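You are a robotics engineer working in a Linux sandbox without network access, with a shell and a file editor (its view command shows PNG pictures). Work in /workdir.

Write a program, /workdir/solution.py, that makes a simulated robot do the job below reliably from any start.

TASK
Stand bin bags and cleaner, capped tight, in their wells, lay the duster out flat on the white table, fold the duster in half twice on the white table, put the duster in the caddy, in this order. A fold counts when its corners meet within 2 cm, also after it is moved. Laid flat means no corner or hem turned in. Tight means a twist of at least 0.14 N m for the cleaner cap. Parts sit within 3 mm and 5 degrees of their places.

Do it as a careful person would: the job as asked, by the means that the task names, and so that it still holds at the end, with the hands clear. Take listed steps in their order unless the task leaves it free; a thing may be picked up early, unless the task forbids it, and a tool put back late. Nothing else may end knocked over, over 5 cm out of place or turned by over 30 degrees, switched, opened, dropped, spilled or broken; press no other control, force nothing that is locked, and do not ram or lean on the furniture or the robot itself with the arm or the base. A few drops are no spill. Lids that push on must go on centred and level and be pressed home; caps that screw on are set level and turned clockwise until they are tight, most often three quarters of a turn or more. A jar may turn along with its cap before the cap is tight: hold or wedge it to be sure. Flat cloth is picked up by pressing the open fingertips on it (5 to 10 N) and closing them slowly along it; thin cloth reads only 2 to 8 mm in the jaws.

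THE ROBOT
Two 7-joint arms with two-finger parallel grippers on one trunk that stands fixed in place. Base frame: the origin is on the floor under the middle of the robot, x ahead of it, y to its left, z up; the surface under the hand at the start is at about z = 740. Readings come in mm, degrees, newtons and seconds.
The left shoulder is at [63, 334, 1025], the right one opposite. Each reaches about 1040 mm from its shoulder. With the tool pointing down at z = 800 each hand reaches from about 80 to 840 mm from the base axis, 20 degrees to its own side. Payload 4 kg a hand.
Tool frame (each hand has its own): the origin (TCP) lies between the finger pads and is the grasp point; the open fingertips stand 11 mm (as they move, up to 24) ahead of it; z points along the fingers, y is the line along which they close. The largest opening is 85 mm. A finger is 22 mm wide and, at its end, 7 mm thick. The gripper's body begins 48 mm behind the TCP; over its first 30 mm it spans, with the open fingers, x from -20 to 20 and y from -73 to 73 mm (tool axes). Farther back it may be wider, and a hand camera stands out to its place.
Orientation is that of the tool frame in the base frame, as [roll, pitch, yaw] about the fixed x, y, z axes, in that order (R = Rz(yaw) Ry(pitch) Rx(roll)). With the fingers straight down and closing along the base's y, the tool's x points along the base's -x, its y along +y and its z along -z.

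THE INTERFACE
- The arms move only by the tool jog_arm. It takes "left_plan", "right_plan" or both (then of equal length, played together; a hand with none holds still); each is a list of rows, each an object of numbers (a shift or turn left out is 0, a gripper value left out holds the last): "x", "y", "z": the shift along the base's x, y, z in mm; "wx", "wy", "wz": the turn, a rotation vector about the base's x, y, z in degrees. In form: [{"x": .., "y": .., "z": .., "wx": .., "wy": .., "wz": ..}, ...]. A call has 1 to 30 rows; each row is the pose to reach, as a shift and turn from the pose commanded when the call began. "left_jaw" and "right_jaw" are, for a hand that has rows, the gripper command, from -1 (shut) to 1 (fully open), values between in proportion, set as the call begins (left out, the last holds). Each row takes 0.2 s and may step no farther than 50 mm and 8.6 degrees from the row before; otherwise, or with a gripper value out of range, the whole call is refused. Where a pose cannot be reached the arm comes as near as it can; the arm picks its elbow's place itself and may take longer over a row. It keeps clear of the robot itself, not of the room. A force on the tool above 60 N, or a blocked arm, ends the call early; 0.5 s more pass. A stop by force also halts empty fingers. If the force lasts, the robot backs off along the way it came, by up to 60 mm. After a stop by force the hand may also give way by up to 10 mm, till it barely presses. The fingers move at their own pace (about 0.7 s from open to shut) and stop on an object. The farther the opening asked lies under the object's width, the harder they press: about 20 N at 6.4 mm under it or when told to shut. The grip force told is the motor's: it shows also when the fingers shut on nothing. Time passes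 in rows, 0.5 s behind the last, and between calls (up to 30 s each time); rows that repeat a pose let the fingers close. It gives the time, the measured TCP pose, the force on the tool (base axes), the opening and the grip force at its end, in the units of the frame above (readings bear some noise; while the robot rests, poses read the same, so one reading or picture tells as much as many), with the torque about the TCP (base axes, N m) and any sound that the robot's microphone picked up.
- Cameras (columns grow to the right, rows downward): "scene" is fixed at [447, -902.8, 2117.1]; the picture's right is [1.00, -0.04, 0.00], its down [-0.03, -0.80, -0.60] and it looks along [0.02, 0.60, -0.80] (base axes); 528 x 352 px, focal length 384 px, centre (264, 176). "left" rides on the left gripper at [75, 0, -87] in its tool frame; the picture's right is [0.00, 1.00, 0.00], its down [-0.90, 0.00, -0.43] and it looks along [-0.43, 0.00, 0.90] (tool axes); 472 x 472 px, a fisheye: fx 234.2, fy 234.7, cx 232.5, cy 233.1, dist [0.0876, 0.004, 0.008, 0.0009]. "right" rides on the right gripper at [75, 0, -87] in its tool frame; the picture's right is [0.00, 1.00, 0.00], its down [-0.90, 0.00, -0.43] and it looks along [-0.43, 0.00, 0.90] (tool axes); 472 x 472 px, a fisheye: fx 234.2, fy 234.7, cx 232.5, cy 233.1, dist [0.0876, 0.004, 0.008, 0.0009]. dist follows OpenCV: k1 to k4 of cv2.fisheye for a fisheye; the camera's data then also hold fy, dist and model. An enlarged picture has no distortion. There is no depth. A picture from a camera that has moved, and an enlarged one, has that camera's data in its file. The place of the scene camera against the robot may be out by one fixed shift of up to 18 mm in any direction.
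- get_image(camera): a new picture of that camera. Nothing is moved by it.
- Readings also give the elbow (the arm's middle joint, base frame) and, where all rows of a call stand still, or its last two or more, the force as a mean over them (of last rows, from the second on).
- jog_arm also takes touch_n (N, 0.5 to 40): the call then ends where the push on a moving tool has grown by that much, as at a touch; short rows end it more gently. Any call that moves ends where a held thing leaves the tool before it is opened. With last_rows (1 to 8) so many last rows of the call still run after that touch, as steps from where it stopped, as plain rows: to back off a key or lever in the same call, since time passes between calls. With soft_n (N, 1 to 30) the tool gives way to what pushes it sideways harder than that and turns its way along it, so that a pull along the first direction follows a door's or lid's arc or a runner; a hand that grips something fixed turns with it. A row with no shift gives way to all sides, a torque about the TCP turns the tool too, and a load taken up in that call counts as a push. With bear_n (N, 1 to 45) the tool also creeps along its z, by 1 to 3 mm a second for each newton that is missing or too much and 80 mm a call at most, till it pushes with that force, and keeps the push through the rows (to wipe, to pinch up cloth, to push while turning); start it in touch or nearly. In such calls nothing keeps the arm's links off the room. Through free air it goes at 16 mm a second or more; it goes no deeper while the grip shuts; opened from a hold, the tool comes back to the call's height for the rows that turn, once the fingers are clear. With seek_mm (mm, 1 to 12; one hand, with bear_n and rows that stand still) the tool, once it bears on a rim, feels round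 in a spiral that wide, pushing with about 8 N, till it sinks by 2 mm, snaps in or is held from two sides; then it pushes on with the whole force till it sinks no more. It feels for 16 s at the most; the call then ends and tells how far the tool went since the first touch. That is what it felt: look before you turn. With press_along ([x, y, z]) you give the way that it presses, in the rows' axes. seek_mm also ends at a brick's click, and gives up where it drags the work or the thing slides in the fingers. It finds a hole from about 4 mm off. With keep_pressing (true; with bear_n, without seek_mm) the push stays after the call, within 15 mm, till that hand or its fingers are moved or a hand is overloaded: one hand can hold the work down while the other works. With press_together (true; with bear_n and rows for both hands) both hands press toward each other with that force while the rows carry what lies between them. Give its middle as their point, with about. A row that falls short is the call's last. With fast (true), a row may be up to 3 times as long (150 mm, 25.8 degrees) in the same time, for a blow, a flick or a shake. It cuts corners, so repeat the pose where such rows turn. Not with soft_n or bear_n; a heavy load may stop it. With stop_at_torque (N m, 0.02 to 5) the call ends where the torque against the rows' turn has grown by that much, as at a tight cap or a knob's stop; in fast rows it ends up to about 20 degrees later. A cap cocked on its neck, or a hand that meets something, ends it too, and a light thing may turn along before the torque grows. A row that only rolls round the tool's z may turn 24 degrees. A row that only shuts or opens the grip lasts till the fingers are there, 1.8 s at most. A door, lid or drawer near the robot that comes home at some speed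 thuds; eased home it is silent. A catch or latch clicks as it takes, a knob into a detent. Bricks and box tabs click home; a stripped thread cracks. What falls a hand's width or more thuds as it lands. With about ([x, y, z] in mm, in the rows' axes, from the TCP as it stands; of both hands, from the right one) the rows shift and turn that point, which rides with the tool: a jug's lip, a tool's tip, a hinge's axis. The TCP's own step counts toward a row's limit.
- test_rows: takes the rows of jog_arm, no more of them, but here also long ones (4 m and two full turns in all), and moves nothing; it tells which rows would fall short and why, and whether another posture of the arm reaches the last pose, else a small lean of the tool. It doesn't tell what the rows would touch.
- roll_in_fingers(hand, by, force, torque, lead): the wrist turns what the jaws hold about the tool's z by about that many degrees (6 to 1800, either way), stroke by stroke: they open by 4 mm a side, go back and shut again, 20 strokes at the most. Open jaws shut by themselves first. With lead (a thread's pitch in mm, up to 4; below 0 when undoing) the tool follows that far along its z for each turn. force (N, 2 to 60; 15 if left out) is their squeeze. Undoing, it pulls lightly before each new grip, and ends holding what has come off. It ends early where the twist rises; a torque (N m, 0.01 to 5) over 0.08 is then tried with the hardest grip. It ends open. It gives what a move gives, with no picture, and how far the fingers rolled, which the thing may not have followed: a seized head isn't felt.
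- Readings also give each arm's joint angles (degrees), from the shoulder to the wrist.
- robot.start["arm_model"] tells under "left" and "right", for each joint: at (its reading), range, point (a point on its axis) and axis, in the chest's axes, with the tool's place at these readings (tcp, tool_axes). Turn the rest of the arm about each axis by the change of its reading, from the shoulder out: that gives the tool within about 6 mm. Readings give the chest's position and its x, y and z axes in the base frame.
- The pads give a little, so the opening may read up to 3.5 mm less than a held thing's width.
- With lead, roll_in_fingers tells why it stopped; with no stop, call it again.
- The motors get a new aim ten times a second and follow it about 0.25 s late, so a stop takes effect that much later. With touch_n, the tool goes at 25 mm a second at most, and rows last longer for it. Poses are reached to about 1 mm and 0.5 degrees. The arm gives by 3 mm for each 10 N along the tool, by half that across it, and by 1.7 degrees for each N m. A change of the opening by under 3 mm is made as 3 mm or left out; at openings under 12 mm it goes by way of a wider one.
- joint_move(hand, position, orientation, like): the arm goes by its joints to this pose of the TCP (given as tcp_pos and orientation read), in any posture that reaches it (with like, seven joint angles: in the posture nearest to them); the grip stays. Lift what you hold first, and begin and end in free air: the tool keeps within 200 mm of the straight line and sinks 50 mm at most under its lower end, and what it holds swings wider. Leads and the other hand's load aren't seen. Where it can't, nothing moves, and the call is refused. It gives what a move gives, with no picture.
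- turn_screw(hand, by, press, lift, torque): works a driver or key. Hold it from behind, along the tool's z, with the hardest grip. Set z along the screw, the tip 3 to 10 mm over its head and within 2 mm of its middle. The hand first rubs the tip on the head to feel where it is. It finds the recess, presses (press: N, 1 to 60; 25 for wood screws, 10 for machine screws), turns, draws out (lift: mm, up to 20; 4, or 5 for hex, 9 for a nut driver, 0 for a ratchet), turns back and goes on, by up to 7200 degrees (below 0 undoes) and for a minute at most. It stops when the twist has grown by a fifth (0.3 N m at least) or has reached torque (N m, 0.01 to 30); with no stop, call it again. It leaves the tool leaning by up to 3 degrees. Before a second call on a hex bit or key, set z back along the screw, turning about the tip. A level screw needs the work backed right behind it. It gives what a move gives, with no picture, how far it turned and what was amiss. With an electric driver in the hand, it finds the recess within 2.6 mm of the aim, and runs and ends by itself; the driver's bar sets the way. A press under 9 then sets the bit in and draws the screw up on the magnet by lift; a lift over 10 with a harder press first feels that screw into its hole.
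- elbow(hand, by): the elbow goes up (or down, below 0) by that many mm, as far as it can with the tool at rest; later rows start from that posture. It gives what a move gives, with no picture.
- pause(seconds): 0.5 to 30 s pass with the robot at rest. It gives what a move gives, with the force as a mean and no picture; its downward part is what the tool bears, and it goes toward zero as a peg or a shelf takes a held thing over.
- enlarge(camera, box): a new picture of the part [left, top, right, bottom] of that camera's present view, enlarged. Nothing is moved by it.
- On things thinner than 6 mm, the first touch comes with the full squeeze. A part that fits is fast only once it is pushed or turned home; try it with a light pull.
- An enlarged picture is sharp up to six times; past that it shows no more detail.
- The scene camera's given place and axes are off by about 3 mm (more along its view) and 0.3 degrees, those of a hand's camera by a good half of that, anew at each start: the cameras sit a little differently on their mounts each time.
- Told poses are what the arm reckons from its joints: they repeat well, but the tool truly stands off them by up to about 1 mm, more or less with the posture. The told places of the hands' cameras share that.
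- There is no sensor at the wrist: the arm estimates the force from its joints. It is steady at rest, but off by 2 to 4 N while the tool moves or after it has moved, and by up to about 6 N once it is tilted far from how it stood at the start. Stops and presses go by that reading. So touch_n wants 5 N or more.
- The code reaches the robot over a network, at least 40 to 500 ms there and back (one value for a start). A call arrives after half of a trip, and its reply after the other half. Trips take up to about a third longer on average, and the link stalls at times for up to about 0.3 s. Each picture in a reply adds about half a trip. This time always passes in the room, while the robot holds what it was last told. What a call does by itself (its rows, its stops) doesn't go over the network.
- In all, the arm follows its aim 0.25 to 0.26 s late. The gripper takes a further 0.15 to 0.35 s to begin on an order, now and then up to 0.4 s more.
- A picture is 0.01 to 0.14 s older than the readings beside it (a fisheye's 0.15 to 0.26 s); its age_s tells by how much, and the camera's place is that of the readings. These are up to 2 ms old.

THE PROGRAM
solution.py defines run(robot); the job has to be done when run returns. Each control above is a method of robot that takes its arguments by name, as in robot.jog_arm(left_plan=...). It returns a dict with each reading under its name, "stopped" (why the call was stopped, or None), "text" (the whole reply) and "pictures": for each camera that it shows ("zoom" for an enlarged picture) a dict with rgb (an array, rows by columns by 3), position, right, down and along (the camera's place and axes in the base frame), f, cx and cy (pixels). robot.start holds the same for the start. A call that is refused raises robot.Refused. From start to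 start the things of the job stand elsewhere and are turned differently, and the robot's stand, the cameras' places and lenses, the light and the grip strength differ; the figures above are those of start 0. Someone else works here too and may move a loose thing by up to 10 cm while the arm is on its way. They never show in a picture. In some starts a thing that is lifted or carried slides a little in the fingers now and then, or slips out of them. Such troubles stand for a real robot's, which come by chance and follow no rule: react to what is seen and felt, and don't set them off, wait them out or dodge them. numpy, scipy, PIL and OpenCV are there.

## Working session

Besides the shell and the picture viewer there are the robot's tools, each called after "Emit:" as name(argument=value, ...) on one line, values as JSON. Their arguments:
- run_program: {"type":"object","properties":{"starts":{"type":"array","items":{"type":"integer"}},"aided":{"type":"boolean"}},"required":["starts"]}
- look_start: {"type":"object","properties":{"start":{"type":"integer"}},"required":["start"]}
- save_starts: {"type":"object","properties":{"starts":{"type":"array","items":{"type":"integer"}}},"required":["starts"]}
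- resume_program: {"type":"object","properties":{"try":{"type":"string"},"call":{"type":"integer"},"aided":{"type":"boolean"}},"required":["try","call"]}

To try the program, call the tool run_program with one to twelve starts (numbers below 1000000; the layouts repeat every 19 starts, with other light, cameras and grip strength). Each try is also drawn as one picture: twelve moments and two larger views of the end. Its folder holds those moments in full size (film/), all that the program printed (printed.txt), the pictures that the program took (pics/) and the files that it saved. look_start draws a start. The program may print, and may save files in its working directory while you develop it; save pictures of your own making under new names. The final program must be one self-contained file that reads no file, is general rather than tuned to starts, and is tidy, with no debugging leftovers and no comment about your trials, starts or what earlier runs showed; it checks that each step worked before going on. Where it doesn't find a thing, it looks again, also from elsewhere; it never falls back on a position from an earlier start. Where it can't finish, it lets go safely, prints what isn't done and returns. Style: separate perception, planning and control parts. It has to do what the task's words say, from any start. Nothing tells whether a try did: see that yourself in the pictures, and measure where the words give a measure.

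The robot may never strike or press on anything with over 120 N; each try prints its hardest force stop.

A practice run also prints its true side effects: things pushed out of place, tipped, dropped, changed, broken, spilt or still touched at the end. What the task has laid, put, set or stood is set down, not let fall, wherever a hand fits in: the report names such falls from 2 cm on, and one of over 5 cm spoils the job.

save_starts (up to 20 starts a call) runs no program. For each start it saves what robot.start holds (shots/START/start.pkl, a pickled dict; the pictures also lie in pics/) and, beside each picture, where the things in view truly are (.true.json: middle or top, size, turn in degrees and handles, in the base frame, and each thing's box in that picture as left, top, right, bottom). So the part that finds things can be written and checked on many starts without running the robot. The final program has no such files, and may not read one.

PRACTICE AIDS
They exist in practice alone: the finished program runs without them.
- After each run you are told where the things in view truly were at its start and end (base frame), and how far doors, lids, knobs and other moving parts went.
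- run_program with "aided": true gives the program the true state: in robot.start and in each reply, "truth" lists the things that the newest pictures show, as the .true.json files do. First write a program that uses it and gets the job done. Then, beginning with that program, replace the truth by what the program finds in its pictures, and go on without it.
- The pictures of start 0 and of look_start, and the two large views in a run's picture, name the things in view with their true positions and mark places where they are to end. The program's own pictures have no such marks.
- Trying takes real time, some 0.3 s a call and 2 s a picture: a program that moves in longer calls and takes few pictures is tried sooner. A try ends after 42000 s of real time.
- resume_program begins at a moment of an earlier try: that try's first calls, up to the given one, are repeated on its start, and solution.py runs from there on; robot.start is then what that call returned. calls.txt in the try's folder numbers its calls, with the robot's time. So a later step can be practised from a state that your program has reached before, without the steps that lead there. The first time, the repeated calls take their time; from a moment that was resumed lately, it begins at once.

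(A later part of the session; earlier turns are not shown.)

```bash
cd /workdir; for d in runs/031_*; do echo $d; grep -v '^    c' $d/log.txt | cut -c1-330;  grep '!!' $d/log.txt | sed 's/|.*!!/!!/' | cut -c1-150; done
```

```text
runs/031_start16
[4 t=18 r=23] find_table Table(low=array([ 402., -612.]), high=array([982., 588.]))
[7 t=20 r=30] fit_caddy Caddy(middle=array([ 670.5 , -318.75]), to_tray=array([6.123234e-17, 1.000000e+00]))
[9 t=24 r=37] find_rims ('small well', [616.7, -432.4], 0.95)
[11 t=31 r=47] find_rims ('small well', [613.0, -430.9], 0.89)
[11 t=31 r=47] camera error [ 0.5974176  -1.93033104  0.        ]
[23 t=42 r=68] likely_places ('bin bag roll', [(0.24, [110.0, 299.0]), (0.23, [134.0, 458.0]), (0.2, [-1.0, -1.0])])
[23 t=42 r=68] likely_places ('cleaner bottle', [(0.74, [-2.0, -1.0]), (0.37, [19.0, 107.0]), (0.2, [16.0, 53.0])])
[25 t=47 r=75] find_rims ('cleaner bottle', [-0.5, 0.3], 0.9)
[25 t=47 r=76] likely_places ('cleaner cap', [(0.92, [-1.0, -2.0]), (0.22, [-28.0, -98.0]), (0.19, [-67.0, -212.0])])
[27 t=50 r=81] find_rims ('cleaner cap', [-0.1, -0.4], 0.97)
[39 t=62 r=104] likely_places ('bin bag roll', [(0.24, [110.0, 299.0]), (0.23, [134.0, 458.0]), (0.2, [-1.0, -1.0])])
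[51 t=75 r=129] likely_places ('bin bag roll', [(0.24, [110.0, 299.0]), (0.23, [-1.0, -1.0]), (0.23, [134.0, 458.0])])
[63 t=91 r=157] likely_places ('bin bag roll', [(0.23, [107.0, 263.0]), (0.23, [134.0, 458.0]), (0.2, [-4.0, -1.0])])
[75 t=103 r=178] likely_places ('bin bag roll', [(0.23, [107.0, 263.0]), (0.23, [134.0, 458.0]), (0.2, [-4.0, -1.0])])
[87 t=115 r=203] likely_places ('bin bag roll', [(0.23, [107.0, 263.0]), (0.23, [134.0, 458.0]), (0.22, [-1.0, -1.0])])
[87 t=115 r=203] Trouble: the bin bag roll was not found standing on the table.
[100 t=132 r=234] likely_places ('bin bag roll', [(0.23, [134.0, 458.0]), (0.23, [110.0, 299.0]), (0.2, [-4.0, -1.0])])
[112 t=144 r=257] likely_places ('bin bag roll', [(0.23, [134.0, 458.0]), (0.23, [110.0, 299.0]), (0.2, [212.0, 332.0])])
[124 t=156 r=279] likely_places ('bin bag roll', [(0.23, [134.0, 458.0]), (0.23, [110.0, 299.0]), (0.22, [-1.0, -1.0])])
[124 t=156 r=279] Trouble: the bin bag roll was not found standing on the table.
[137 t=172 r=307] likely_places ('bin bag roll', [(0.21, [134.0, 458.0]), (0.2, [-4.0, -1.0]), (0.19, [-22.0, 470.0])])
[149 t=184 r=329] likely_places ('bin bag roll', [(0.21, [134.0, 458.0]), (0.2, [-4.0, -1.0]), (0.2, [212.0, 332.0])])
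[161 t=197 r=354] likely_places ('bin bag roll', [(0.21, [134.0, 458.0]), (0.21, [-1.0, -1.0]), (0.2, [-1.0, 47.0])])
[161 t=197 r=354] Trouble: the bin bag roll was not found standing on the table.
[174 t=214 r=384] likely_places ('bin bag roll', [(0.23, [134.0, 458.0]), (0.21, [107.0, 263.0]), (0.2, [-4.0, -1.0])])
[186 t=226 r=407] likely_places ('bin bag roll', [(0.23, [134.0, 458.0]), (0.21, [107.0, 263.0]), (0.2, [-4.0, -1.0])])
[198 t=239 r=430] likely_places ('bin bag roll', [(0.23, [134.0, 458.0]), (0.22, [-1.0, -1.0]), (0.21, [107.0, 263.0])])
[198 t=239 r=430] Trouble: the bin bag roll was not found standing on the table.
[211 t=256 r=455] likely_places ('bin bag roll', [(0.27, [134.0, 458.0]), (0.21, [107.0, 263.0]), (0.2, [110.0, 299.0])])
[213 t=258 r=459] find_rims ('bin bag roll', [128.4, 466.8], 0.0)
[215 t=261 r=463] find_rims ('bin bag roll', [123.7, 461.3], 0.17)
[227 t=272 r=482] likely_places ('bin bag roll', [(0.27, [134.0, 458.0]), (0.21, [107.0, 263.0]), (0.2, [212.0, 332.0])])
[229 t=278 r=489] find_rims ('bin bag roll', [131.1, 468.4], 0.0)
[231 t=281 r=493] find_rims ('bin bag roll', [122.4, 460.9], 0.18)
[243 t=292 r=518] likely_places ('bin bag roll', [(0.27, [134.0, 458.0]), (0.22, [-1.0, -1.0]), (0.21, [107.0, 263.0])])
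[245 t=298 r=528] find_rims ('bin bag roll', [115.1, 452.1], 0.18)
[247 t=301 r=533] find_rims ('bin bag roll', [121.3, 443.5], 0.18)
[247 t=301 r=533] Trouble: the bin bag roll was not found standing on the table.
[248 t=303 r=536] Traceback (most recent call last):
  File "/workdir/dev/exp5.py", line 17, in run
    exec(open('/workdir/tmp/trials.py').read(),{**globals(),**locals()})
    ~~~~^^^^^^^^^^^^^^^^^^^^^^^^^^^^^^^^^^^^^^^^^^^^^^^^^^^^^^^^^^^^^^^^
  File "<string>", line 5, in <module>
  File "/workdir/src/h_things.py", line 163, in persist
    return step(*arguments)
  File "/workdir/src/h_things.py", line 233, in stand_in_well
    self.pick(thing)
    ~~~~~~~~~^^^^^^^
  File "/workdir/src/h_things.py", line 183, in pick
    top = scene.locate(thing)
  File "/workdir/src/h_things.py", line 141, in locate
    raise Trouble(f"the {thing.name} was not found standing on the table")
sol.Trouble: the bin bag roll was not found standing on the table

runs/031_start18
[4 t=18 r=31] find_table Table(low=array([ 298., -558.]), high=array([878., 642.]))
[7 t=20 r=36] fit_caddy Caddy(middle=array([ 570.25, -270.  ]), to_tray=array([6.123234e-17, 1.000000e+00]))
[9 t=24 r=42] find_rims ('small well', [515.8, -381.9], 0.94)
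[11 t=30 r=53] find_rims ('small well', [514.5, -382.0], 0.91)
[11 t=30 r=53] camera error [-0.10245647 -0.61014422  0.        ]
[23 t=40 r=75] likely_places ('bin bag roll', [(0.72, [-2.0, 4.0]), (0.2, [67.0, -68.0]), (0.19, [43.0, -89.0])])
[25 t=43 r=80] find_rims ('bin bag roll', [0.8, 0.5], 0.97)
[25 t=43 r=80] likely_places ('cleaner bottle', [(0.85, [-1.0, -3.0]), (0.42, [-22.0, -162.0]), (0.34, [-28.0, -192.0])])
[27 t=46 r=86] find_rims ('cleaner bottle', [-0.0, -0.0], 0.9)
[27 t=46 r=86] likely_places ('cleaner cap', [(0.98, [-2.0, -3.0]), (0.25, [4.0, 132.0]), (0.22, [25.0, 159.0])])
[29 t=49 r=91] find_rims ('cleaner cap', [-0.0, 0.9], 0.98)
[31 t=52 r=97] find_rims ('bin bag roll', [0.5, -0.6], 0.97)
[38 t=65 r=117] Trouble: the bin bag roll is not between the fingers.
[51 t=76 r=137] likely_places ('bin bag roll', [(0.23, [-15.0, 2.0]), (0.23, [15.0, 11.0]), (0.19, [-57.0, -16.0])])
[63 t=86 r=156] likely_places ('bin bag roll', [(0.23, [-15.0, 2.0]), (0.23, [207.0, 68.0]), (0.23, [15.0, 11.0])])
[75 t=98 r=180] likely_places ('bin bag roll', [(0.24, [39.0, 11.0]), (0.23, [-15.0, 2.0]), (0.23, [207.0, 68.0])])
[75 t=98 r=180] Trouble: the bin bag roll was not found standing on the table.
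[88 t=114 r=209] likely_places ('bin bag roll', [(0.27, [-15.0, 2.0]), (0.2, [99.0, 35.0]), (0.2, [12.0, 17.0])])
[90 t=117 r=214] find_rims ('bin bag roll', [-30.1, -15.0], 0.0)
[92 t=119 r=218] find_rims ('bin bag roll', [-29.6, -7.9], 0.0)
[104 t=130 r=241] likely_places ('bin bag roll', [(0.27, [-15.0, 2.0]), (0.26, [207.0, 68.0]), (0.21, [276.0, 44.0])])
[106 t=135 r=248] find_rims ('bin bag roll', [-29.5, -14.7], 0.0)
[108 t=137 r=252] find_rims ('bin bag roll', [-29.2, -8.2], 0.0)
[110 t=140 r=257] find_rims ('bin bag roll', [190.7, 82.4], 0.0)
[112 t=142 r=262] find_rims ('bin bag roll', [212.9, 79.1], 0.0)
[124 t=152 r=282] likely_places ('bin bag roll', [(0.27, [-15.0, 2.0]), (0.26, [207.0, 68.0]), (0.23, [15.0, -19.0])])
[126 t=157 r=289] find_rims ('bin bag roll', [-29.8, -15.4], 0.0)
[128 t=160 r=292] find_rims ('bin bag roll', [-29.6, -7.9], 0.0)
[130 t=162 r=297] find_rims ('bin bag roll', [190.8, 83.5], 0.0)
[132 t=165 r=300] find_rims ('bin bag roll', [214.3, 79.7], 0.0)
[132 t=165 r=300] Trouble: the bin bag roll was not found standing on the table.
[145 t=175 r=321] likely_places ('bin bag roll', [(0.24, [-15.0, -1.0]), (0.23, [15.0, 11.0]), (0.2, [99.0, 38.0])])
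[157 t=185 r=339] likely_places ('bin bag roll', [(0.24, [-15.0, -1.0]), (0.23, [15.0, 11.0]), (0.2, [207.0, 68.0])])
[169 t=196 r=362] likely_places ('bin bag roll', [(0.24, [-39.0, -10.0]), (0.23, [15.0, -19.0]), (0.23, [15.0, 11.0])])
[169 t=196 r=362] Trouble: the bin bag roll was not found standing on the table.
[182 t=211 r=387] likely_places ('bin bag roll', [(0.25, [-15.0, 2.0]), (0.22, [15.0, 11.0]), (0.19, [-60.0, -7.0])])
[194 t=221 r=405] likely_places ('bin bag roll', [(0.25, [-15.0, 2.0]), (0.23, [207.0, 68.0]), (0.22, [15.0, 11.0])])
[206 t=233 r=427] likely_places ('bin bag roll', [(0.25, [-15.0, 2.0]), (0.23, [207.0, 68.0]), (0.23, [15.0, -19.0])])
[206 t=233 r=427] Trouble: the bin bag roll was not found standing on the table.
[207 t=237 r=431] Traceback (most recent call last):
  File "/workdir/dev/exp5.py", line 17, in run
    exec(open('/workdir/tmp/trials.py').read(),{**globals(),**locals()})
    ~~~~^^^^^^^^^^^^^^^^^^^^^^^^^^^^^^^^^^^^^^^^^^^^^^^^^^^^^^^^^^^^^^^^
  File "<string>", line 5, in <module>
  File "/workdir/src/h_things.py", line 163, in persist
    return step(*arguments)
  File "/workdir/src/h_things.py", line 233, in stand_in_well
    self.pick(thing)
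    ~~~~~~~~~^^^^^^^
  File "/workdir/src/h_things.py", line 183, in pick
    top = scene.locate(thing)
  File "/workdir/src/h_things.py", line 141, in locate
    raise Trouble(f"the {thing.name} was not found standing on the table")
sol.Trouble: the bin bag roll was not found standing on the table

    c38 t=64.6 jog_arm  !! stopped in row 13 (right hand): the held thing left the tool; the commanded pose is now the measured one # 
```

```bash
cd /workdir; ls; ls src dev runs; wc -l src/*.py dev/*.py
```

```text
dev
mont.py
pics
runs
shots
solution.py
src
start0
tmp
dev:
__pycache__
devrig.py
exp1.py
exp2.py
exp3.py
exp4.py
exp5.py
head.py
last.sh
lib.py
pinches.py
viz.py

runs:
002_start0
003_start7
004_start1
004_start4
004_start6
004_start7
005_start10
005_start13
005_start15
005_start16
005_start17
005_start2
005_start5
005_start7
006_start7
007_start7
008_start7
009_start7
010_start7
011_start7
012_start7
013_start7
014_start7
015_start7
016_start7
017_start7
018_start7
019_start13
020_start13
021_start13
022_start18
023_start0
023_start1
023_start18
023_start2
023_start3
023_start4
023_start5
023_start6
023_start7
023_start8
024_start10
024_start11
024_start12
024_start13
024_start14
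024_start15
024_start16
024_start17
024_start9
025_start10
025_start18
026_start10
026_start18
027_start10
027_start15
028_start15
029_start15
030_start15
031_start16
031_start18

src:
a_geometry.py
b_vision.py
c_cloth_vision.py
e_planning.py
g_control.py
h_things.py
  138 src/a_geometry.py
  282 src/b_vision.py
   79 src/c_cloth_vision.py
  155 src/e_planning.py
  162 src/g_control.py
  330 src/h_things.py
   36 dev/devrig.py
   84 dev/exp1.py
  107 dev/exp2.py
  110 dev/exp3.py
   61 dev/exp4.py
   19 dev/exp5.py
   10 dev/head.py
  149 dev/lib.py
   24 dev/pinches.py
   25 dev/viz.py
 1771 total
```

```bash
cd /workdir; cat src/a_geometry.py src/b_vision.py
```

```text
"""Pack the cleaning caddy: bin bags, capped cleaner, and the duster laid out and folded twice.

Parts: geometry, perception (pictures to places), planning (places to poses),
control (poses to robot calls) and the job itself.  Lengths are mm, angles degrees.
"""
import math
from dataclasses import dataclass, field, replace

import cv2
import numpy as np
from scipy import ndimage, optimize, signal
from scipy.spatial.transform import Rotation

# ======================================================================
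# Geometry
# ======================================================================

HANDS = ("left", "right")
TABLE_Z = 740.0
TABLE_SIZE = np.array([580.0, 1200.0])
FINGERS_DOWN = np.diag([-1.0, 1.0, -1.0])


def vec(*values):
    return np.array(values, float)


def at_height(point, z):
    return vec(point[0], point[1], z)


def norm(v):
    return float(np.linalg.norm(v))


def unit(v):
    return np.asarray(v, float) / max(norm(v), 1e-9)


def heading(v):
    return math.degrees(math.atan2(v[1], v[0]))


def direction(angle):
    return vec(math.cos(math.radians(angle)), math.sin(math.radians(angle)))


def wrap(angle, period=360.0):
    return (angle + period / 2) % period - period / 2


def cross2(a, b):
    return a[0] * b[1] - a[1] * b[0]


def turn_matrix(rotvec):
    return Rotation.from_rotvec(rotvec, degrees=True).as_matrix()


def turn_between(start, end):
    return Rotation.from_matrix(end @ start.T).as_rotvec(degrees=True)


@dataclass
class Pose:
    """A tool pose: fingers down, turned by `yaw`, their tips then swung out by `lean` (x, y)."""
    point: np.ndarray
    yaw: float
    lean: np.ndarray = field(default_factory=lambda: np.zeros(2))

    @property
    def axes(self):
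        swing = turn_matrix([self.lean[1], -self.lean[0], 0.0])
        return swing @ turn_matrix([0.0, 0.0, self.yaw]) @ FINGERS_DOWN

    def shifted(self, x=0.0, y=0.0, z=0.0):
        return replace(self, point=self.point + vec(x, y, z))

    def at(self, z):
        return replace(self, point=at_height(self.point, z))

    def backed(self, distance):
        return replace(self, point=self.point - self.axes[:, 2] * distance)

    def toward(self, other, share):
        return Pose(self.point + (other.point - self.point) * share,
                    self.yaw + (other.yaw - self.yaw) * share,
                    self.lean + (other.lean - self.lean) * share)

    @staticmethod
    def from_axes(point, axes, yaw_near):
        along = axes[:, 2]
        lean = unit(along[:2]) * math.degrees(math.acos(np.clip(-along[2], -1, 1)))
        level = turn_matrix([-lean[1], lean[0], 0.0]) @ axes
        return Pose(point, yaw_near + wrap(heading(level[:, 1]) - 90 - yaw_near), lean)


class Camera:
    """Projection of one picture, pinhole or fisheye."""

    def __init__(self, data):
        self.rgb = data.get("rgb")
        self.position = np.asarray(data["position"], float)
        self.axes = np.array([data["right"], data["down"], data["along"]], float)
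        self.focal = vec(data["f"], data.get("fy", data["f"]))
        self.centre = vec(data["cx"], data["cy"])
        self.dist = np.asarray(data["dist"], float) if data.get("model") == "fisheye" else None

    def _fisheye_radius(self, angle):
        return angle * (1 + sum(k * angle ** (2 * i + 2) for i, k in enumerate(self.dist)))

    def project(self, points):
        local = (np.asarray(points, float) - self.position) @ self.axes.T
        if self.dist is None:
            scale = 1 / np.maximum(local[..., 2], 1e-6)
        else:
            radius = np.hypot(local[..., 0], local[..., 1]) + 1e-9
            scale = self._fisheye_radius(np.arctan2(radius, local[..., 2])) / radius
        return self.centre + self.focal * local[..., :2] * scale[..., None] + PIXEL_SHIFT

    def rays(self, pixels):
        flat = (np.asarray(pixels, float) - PIXEL_SHIFT - self.centre) / self.focal
        depth = np.ones(flat.shape[:-1])
        if self.dist is not None:
            radius = np.linalg.norm(flat, axis=-1) + 1e-9
            angles = np.linspace(0, 1.5, 600)
            angle = np.interp(radius, self._fisheye_radius(angles), angles)
            flat, depth = flat * (np.sin(angle) / radius)[..., None], np.cos(angle)
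        rays = np.concatenate([flat, depth[..., None]], -1) @ self.axes
        return rays / np.linalg.norm(rays, axis=-1, keepdims=True)

    def slide(self, point, z):
        """The place at height z that lies on the same line of sight as `point`."""
        ray = np.asarray(point, float) - self.position
        return self.position + ray * ((z - self.position[2]) / ray[..., 2:3])


PIXEL_SHIFT = -0.5


# ======================================================================
# Perception
# ======================================================================

class TopView:
    """Pictures from one viewpoint, redrawn as seen from straight above on the level z.

    Rows run along x and columns along y; later pictures cover earlier ones.
    """

    def __init__(self, cameras, centre, half, z, step):
        self.camera, self.z, self.step = cameras[0], z, step
        half = np.broadcast_to(np.asarray(half, float), 2)
        self.origin = np.asarray(centre, float)[:2] - half
        rows, columns = np.mgrid[:int(2 * half[0] / step), :int(2 * half[1] / step)]
        self.places = np.dstack([self.origin[0] + rows * step, self.origin[1] + columns * step,
                                 np.full(rows.shape, z)])
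        self.rgb = np.ones(rows.shape + (3,), np.float32)
        self.seen = np.zeros(rows.shape, bool)
        for camera in cameras:
            pixels = camera.project(self.places).astype(np.float32)
            last = vec(*camera.rgb.shape[1::-1]) - 1
            margin = np.minimum(pixels, last - pixels).min(-1)
            share = np.where(self.seen, np.clip((margin - 2) / 12, 0, 1), margin > 0)[..., None]
            drawn = cv2.remap(camera.rgb.astype(np.float32), pixels[..., 0], pixels[..., 1], cv2.INTER_CUBIC,
                              borderMode=cv2.BORDER_REPLICATE)
            self.rgb += (share * (drawn.clip(1, 255) - self.rgb)).astype(np.float32)
            self.seen |= margin > 0

    def place(self, cell):
        return self.origin + np.asarray(cell, float) * self.step

    def cell(self, place):
        return (np.asarray(place, float)[..., :2] - self.origin) / self.step

    def sample(self, image, places):
        cells = np.moveaxis(self.cell(places), -1, 0)
        return ndimage.map_coordinates(np.asarray(image, np.float32), cells, order=1, mode="nearest")

    def disc(self, diameter):
        size = int(diameter / self.step) | 1
        return cv2.getStructuringElement(cv2.MORPH_ELLIPSE, (size, size))

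    def morph(self, image, operation, diameter):
        if image.dtype == bool:
            return cv2.morphologyEx(image.astype(np.uint8), operation, self.disc(diameter)) > 0
        return cv2.morphologyEx(image, operation, self.disc(diameter))

    def blur(self, image, sigma):
        return cv2.GaussianBlur(np.asarray(image, np.float32), (0, 0), sigma / self.step)

    def outline_of(self, mask):
        contours, _ = cv2.findContours(mask.astype(np.uint8), cv2.RETR_EXTERNAL, cv2.CHAIN_APPROX_NONE)
        return self.place(max(contours, key=len)[:, 0, ::-1]) if contours else np.zeros((0, 2))


def largest_patch(mask):
    labels, count = ndimage.label(mask)
    if not count:
        return mask
    return ndimage.binary_fill_holes(labels == 1 + np.argmax(np.bincount(labels.ravel())[1:]))


def colour_gains(rgb):
    """The factors that take out the colour cast which the brightest grey parts of a picture show."""
    pixels = rgb.reshape(-1, 3)[::7].astype(float)
    grey = pixels[pixels.min(1) > 0.7 * pixels.max(1)]
    white = grey[grey.sum(1) >= np.percentile(grey.sum(1), 70)].mean(0)
    return (white.mean() / white).astype(np.float32)


def ramp(values, low, high):
    return np.clip((values - low) / (high - low), 0, 1)


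def colour_shares(rgb):
    """How much each pixel is of the caddy's blue, of the cleaner's teal, and black."""
    red, green, blue = np.moveaxis(rgb.astype(np.float32), -1, 0)
    blueness = ramp(np.minimum(blue - red, 2.5 * (blue - green)) / (blue + 10), 0.12, 0.24)
    teal = ramp((green - red) / (green + 10), 0.05, 0.2) * ramp((green - blue) / (green + 10), 0.0, 0.05)
    teal *= ramp((blue - red) / (green + 10), -0.02, 0.04)
    black = ramp(green / np.percentile(green, 85), 0.6, 0.4) * (1 - blueness) * (1 - teal)
    return {"blue": blueness, "teal": teal, "black": black}


# ----------------------------------------------------------------------
# Table and caddy
# ----------------------------------------------------------------------

@dataclass
class Table:
    """The white table's top, from its near right corner `low` to its far left corner `high`."""
    low: np.ndarray
    high: np.ndarray

    def holds(self, places, margin=0.0):
        places = np.asarray(places)[..., :2]
        return ((places > self.low + margin) & (places < self.high - margin)).all(-1)


def find_table(camera):
    """The table, from a picture of its near and left edges; None if they do not show."""
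    view = TopView([camera], (370, 400), (230, 400), TABLE_Z, 2.0)
    light = np.log(view.blur(view.rgb.mean(-1), 1.5) + 10)
    grey = view.blur(view.rgb[..., 2], 2) > 0.7 * view.blur(view.rgb[..., 1], 2) - 3
    usable = view.morph(view.seen & grey, cv2.MORPH_ERODE, 16)
    usable[:6] = usable[-6:] = usable[:, :6] = usable[:, -6:] = False

    def edges(light, usable, sign):
        light = ndimage.uniform_filter1d(light, 7, axis=1)
        rise = np.roll(light, -1, axis=0) - np.roll(light, 1, axis=0)
        step = rise - (np.roll(rise, 4, axis=0) + np.roll(rise, -4, axis=0)) / 2
        sharp = np.tanh(np.minimum(np.abs(rise), np.abs(step)) / 0.04) * usable * np.where(rise * sign > 0, 1, 0.55)
        share = sharp.sum(1) / np.maximum(usable.sum(1), 0.6 * usable.shape[1])
        rising = np.where(share > 0.62, (np.abs(rise) * usable).sum(1), 0)
        return np.flatnonzero((rising > 0) & (rising == ndimage.maximum_filter1d(rising, 21)))

    middle = slice(0, int(view.cell(vec(0, 480))[1]))
    near = edges(light[:, middle], usable[:, middle], 1)
    if not len(near):
        return None
    top = slice(near[-1] + 5, near[-1] + 130)
    left = edges(light[top].T, usable[top].T, -1)
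    left = left[left > middle.stop]
    if not len(left):
        return None
    corner = view.place((near[-1], left[0]))
    return Table(corner - vec(0, TABLE_SIZE[1]), corner + vec(TABLE_SIZE[0], 0))


CADDY_SIZE = vec(220, 300)
CADDY_RIM_Z = TABLE_Z + 30
WELL_RIM_Z = TABLE_Z + 45
CADDY_FLOOR_Z = TABLE_Z + 4
TRAY_HALF = 107.0


@dataclass
class Caddy:
    """The caddy's middle and the way from its wells to its tray."""
    middle: np.ndarray
    to_tray: np.ndarray

    def place(self, across, along):
        return self.middle + vec(self.to_tray[1], -self.to_tray[0]) * across + self.to_tray * along

    def gap(self, places):
        """How far the places lie outside the caddy's walls."""
        offset = np.asarray(places)[..., :2] - self.middle
        local = np.abs(np.stack([cross2(offset.T, self.to_tray).T, offset @ self.to_tray], -1))
        return np.linalg.norm(np.maximum(local - CADDY_SIZE / 2, 0), axis=-1)

    @property
    def tray(self):
        return self.place(0, 40)


def blue_patch(cameras, table):
    """The outline of the largest blue patch over the table, at the height of the caddy's rim."""
    view = TopView(cameras, (table.low + table.high) / 2, TABLE_SIZE / 2, CADDY_RIM_Z, 1.5)
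    mask = view.morph((colour_shares(view.rgb)["blue"] > 0.5) & view.seen, cv2.MORPH_OPEN, 4)
    outline = view.outline_of(largest_patch(view.morph(mask, cv2.MORPH_CLOSE, 12)))
    return outline if len(outline) > 200 else None


def fit_caddy(outline):
    """The caddy, if the outline is that of its whole rim; the wells are taken to be to the right."""
    middle, sides, angle = cv2.minAreaRect(outline.astype(np.float32))
    if np.abs(np.sort(sides) - CADDY_SIZE).max() > 9:
        return None
    lengthwise = direction(angle + (90 if sides[1] > sides[0] else 0))
    return Caddy(vec(*middle), lengthwise * np.sign(lengthwise[1]))


# ----------------------------------------------------------------------
# Round things
# ----------------------------------------------------------------------

@dataclass(frozen=True)
class Round:
    """A round thing.

    `rims` are the radii of the circles on its top, whose edge has the colour `top`, if any.
    Its side has the colour `side` at the `marked` heights and not at the `plain` ones.
    """
    name: str
    radius: float
    height: float
    rims: tuple
    top: str
    side: str = ""
    marked: tuple = ()
    plain: tuple = ()


ROLL = Round("bin bag roll", 18.0, 120.0, (18.0,), "black", "black", (12, 30, 90, 110), (60,))
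BOTTLE = Round("cleaner bottle", 25.0, 140.0, (3.5, 11.5, 12.5), "", "teal", (51, 96.5), (20, 36, 112))
CAP = Round("cleaner cap", 17.0, 21.0, (17.0,), "teal", "teal", (6, 16))
CAPPED = replace(BOTTLE, name="capped cleaner", height=147.0, rims=CAP.rims, top=CAP.top)
SMALL_WELL = Round("small well", 23.0, 45.0, (20.8, 22.6), "blue")
LARGE_WELL = Round("large well", 30.0, 45.0, (25.8, 28.0, 29.9), "blue")
WELL_PLACES = {SMALL_WELL: (-56, -112), LARGE_WELL: (52, -112)}


class SideView:
    """One picture's colours, for asking where on the table a round thing shows."""

    def __init__(self, camera, table):
        self.camera, self.table = camera, table
        self.shares = colour_shares(camera.rgb)

    def _sample(self, colour, points):
        pixels = self.camera.project(points)
        share = ndimage.map_coordinates(self.shares[colour], np.moveaxis(pixels[..., ::-1], -1, 0),
                                        order=1, cval=np.nan)
        if colour == "black":
            share[~self.table.holds(self.camera.slide(points, TABLE_Z), 3)] = np.nan
        return share

    def match(self, thing, feet, axis):
        """From 0 to 1, how like the thing the picture is where it would run from `feet` along `axis`."""
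        front = self.camera.position - feet
        front -= np.outer(front @ axis, axis)
        front /= np.linalg.norm(front, axis=1, keepdims=True) + 1e-9
        side = np.cross(axis, front)

        def share(height, offsets):
            shares = [self._sample(thing.side, feet + axis * height + front * ahead + side * aside)
                      for ahead, aside in offsets]
            return np.nan_to_num(shares).mean(0)

        def facing(height):
            return share(height, [direction(angle) * thing.radius for angle in (-50, -17, 17, 50)])

        beside = [(0, -thing.radius - 7), (0, thing.radius + 7)]
        marks = [facing(height) - 0.7 * share(height, beside) for height in thing.marked]
        if thing is CAP:
            marks.append(share(thing.height, [(ahead, aside) for ahead in (-10, 0, 10) for aside in (-10, 0, 10)])
                         - share(thing.height, [(-thing.radius - 7, 0)]) - share(0, [(thing.radius + 7, 0)]))
        plain = np.mean([facing(height) for height in thing.plain], axis=0) if thing.plain else 0
        return (np.min(marks, axis=0) + np.mean(marks, axis=0)) / 2 - 0.6 * plain


def likely_places(views, thing, low, high, axes=((0, 0, 1),), step=3.0):
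    """(match, middle, axis) of the places between two corners that look most like the thing."""
    grid = np.mgrid[low[0]:high[0]:step, low[1]:high[1]:step].reshape(2, -1).T
    found = []
    for axis in np.asarray(axes, float):
        height = thing.height / 2 if axis[2] else thing.radius
        middles = np.column_stack([grid, np.full(len(grid), TABLE_Z + height)])
        matches = np.array([view.match(thing, middles - axis * thing.height / 2, axis) for view in views])
        match = (np.sort(matches, axis=0)[-2:].mean(0)).clip(0)
        for _ in range(3):
            best = match.argmax()
            found.append((float(match[best]), middles[best], axis))
            match[np.linalg.norm(grid - grid[best], axis=1) < 30] = 0
    return sorted(found, key=lambda place: -place[0])


def find_rims(camera, thing, near, reach):
    """The middle of the thing's top within `reach` of `near`, and from 0 to 1 how clearly it shows."""
    outer = max(thing.rims) + 2
    view = TopView([camera], near, reach + outer, near[2], 0.25)
    slope_x, slope_y = np.gradient(np.log(view.blur(view.rgb[..., 0], 0.3) + 10))
    slope = (slope_x + 1j * slope_y) * view.seen
    edges = slope ** 2 / (np.abs(slope) ** 2 + 0.007 ** 2)
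    half = int(outer / view.step)
    x, y = np.mgrid[-half:half + 1, -half:half + 1] * view.step
    rings = sum(np.exp(-0.5 * ((np.hypot(x, y) - radius) / 0.25) ** 2) for radius in thing.rims)
    score = signal.fftconvolve(edges, rings / rings.sum() * np.exp(-2j * np.arctan2(y, x)), "same").real
    score[np.linalg.norm(view.places[..., :2] - near[:2], axis=-1) > reach] = 0
    peak = np.unravel_index(score.argmax(), score.shape)
    if score[peak] <= 0:
        return near, 0.0
    labels, _ = ndimage.label(score > 0.85 * score[peak])
    middle = view.place(ndimage.center_of_mass(score * (labels == labels[peak])))
    rim = middle + np.array([direction(angle) for angle in range(0, 360, 10)]) * (outer - 3)
    shares = {colour: view.sample(share, rim).mean() for colour, share in colour_shares(view.rgb).items()}
    fits = shares[thing.top] > 0.4 if thing.top else shares["blue"] + shares["teal"] < 0.4
    return at_height(middle, near[2]), float(score[peak] * fits)
```

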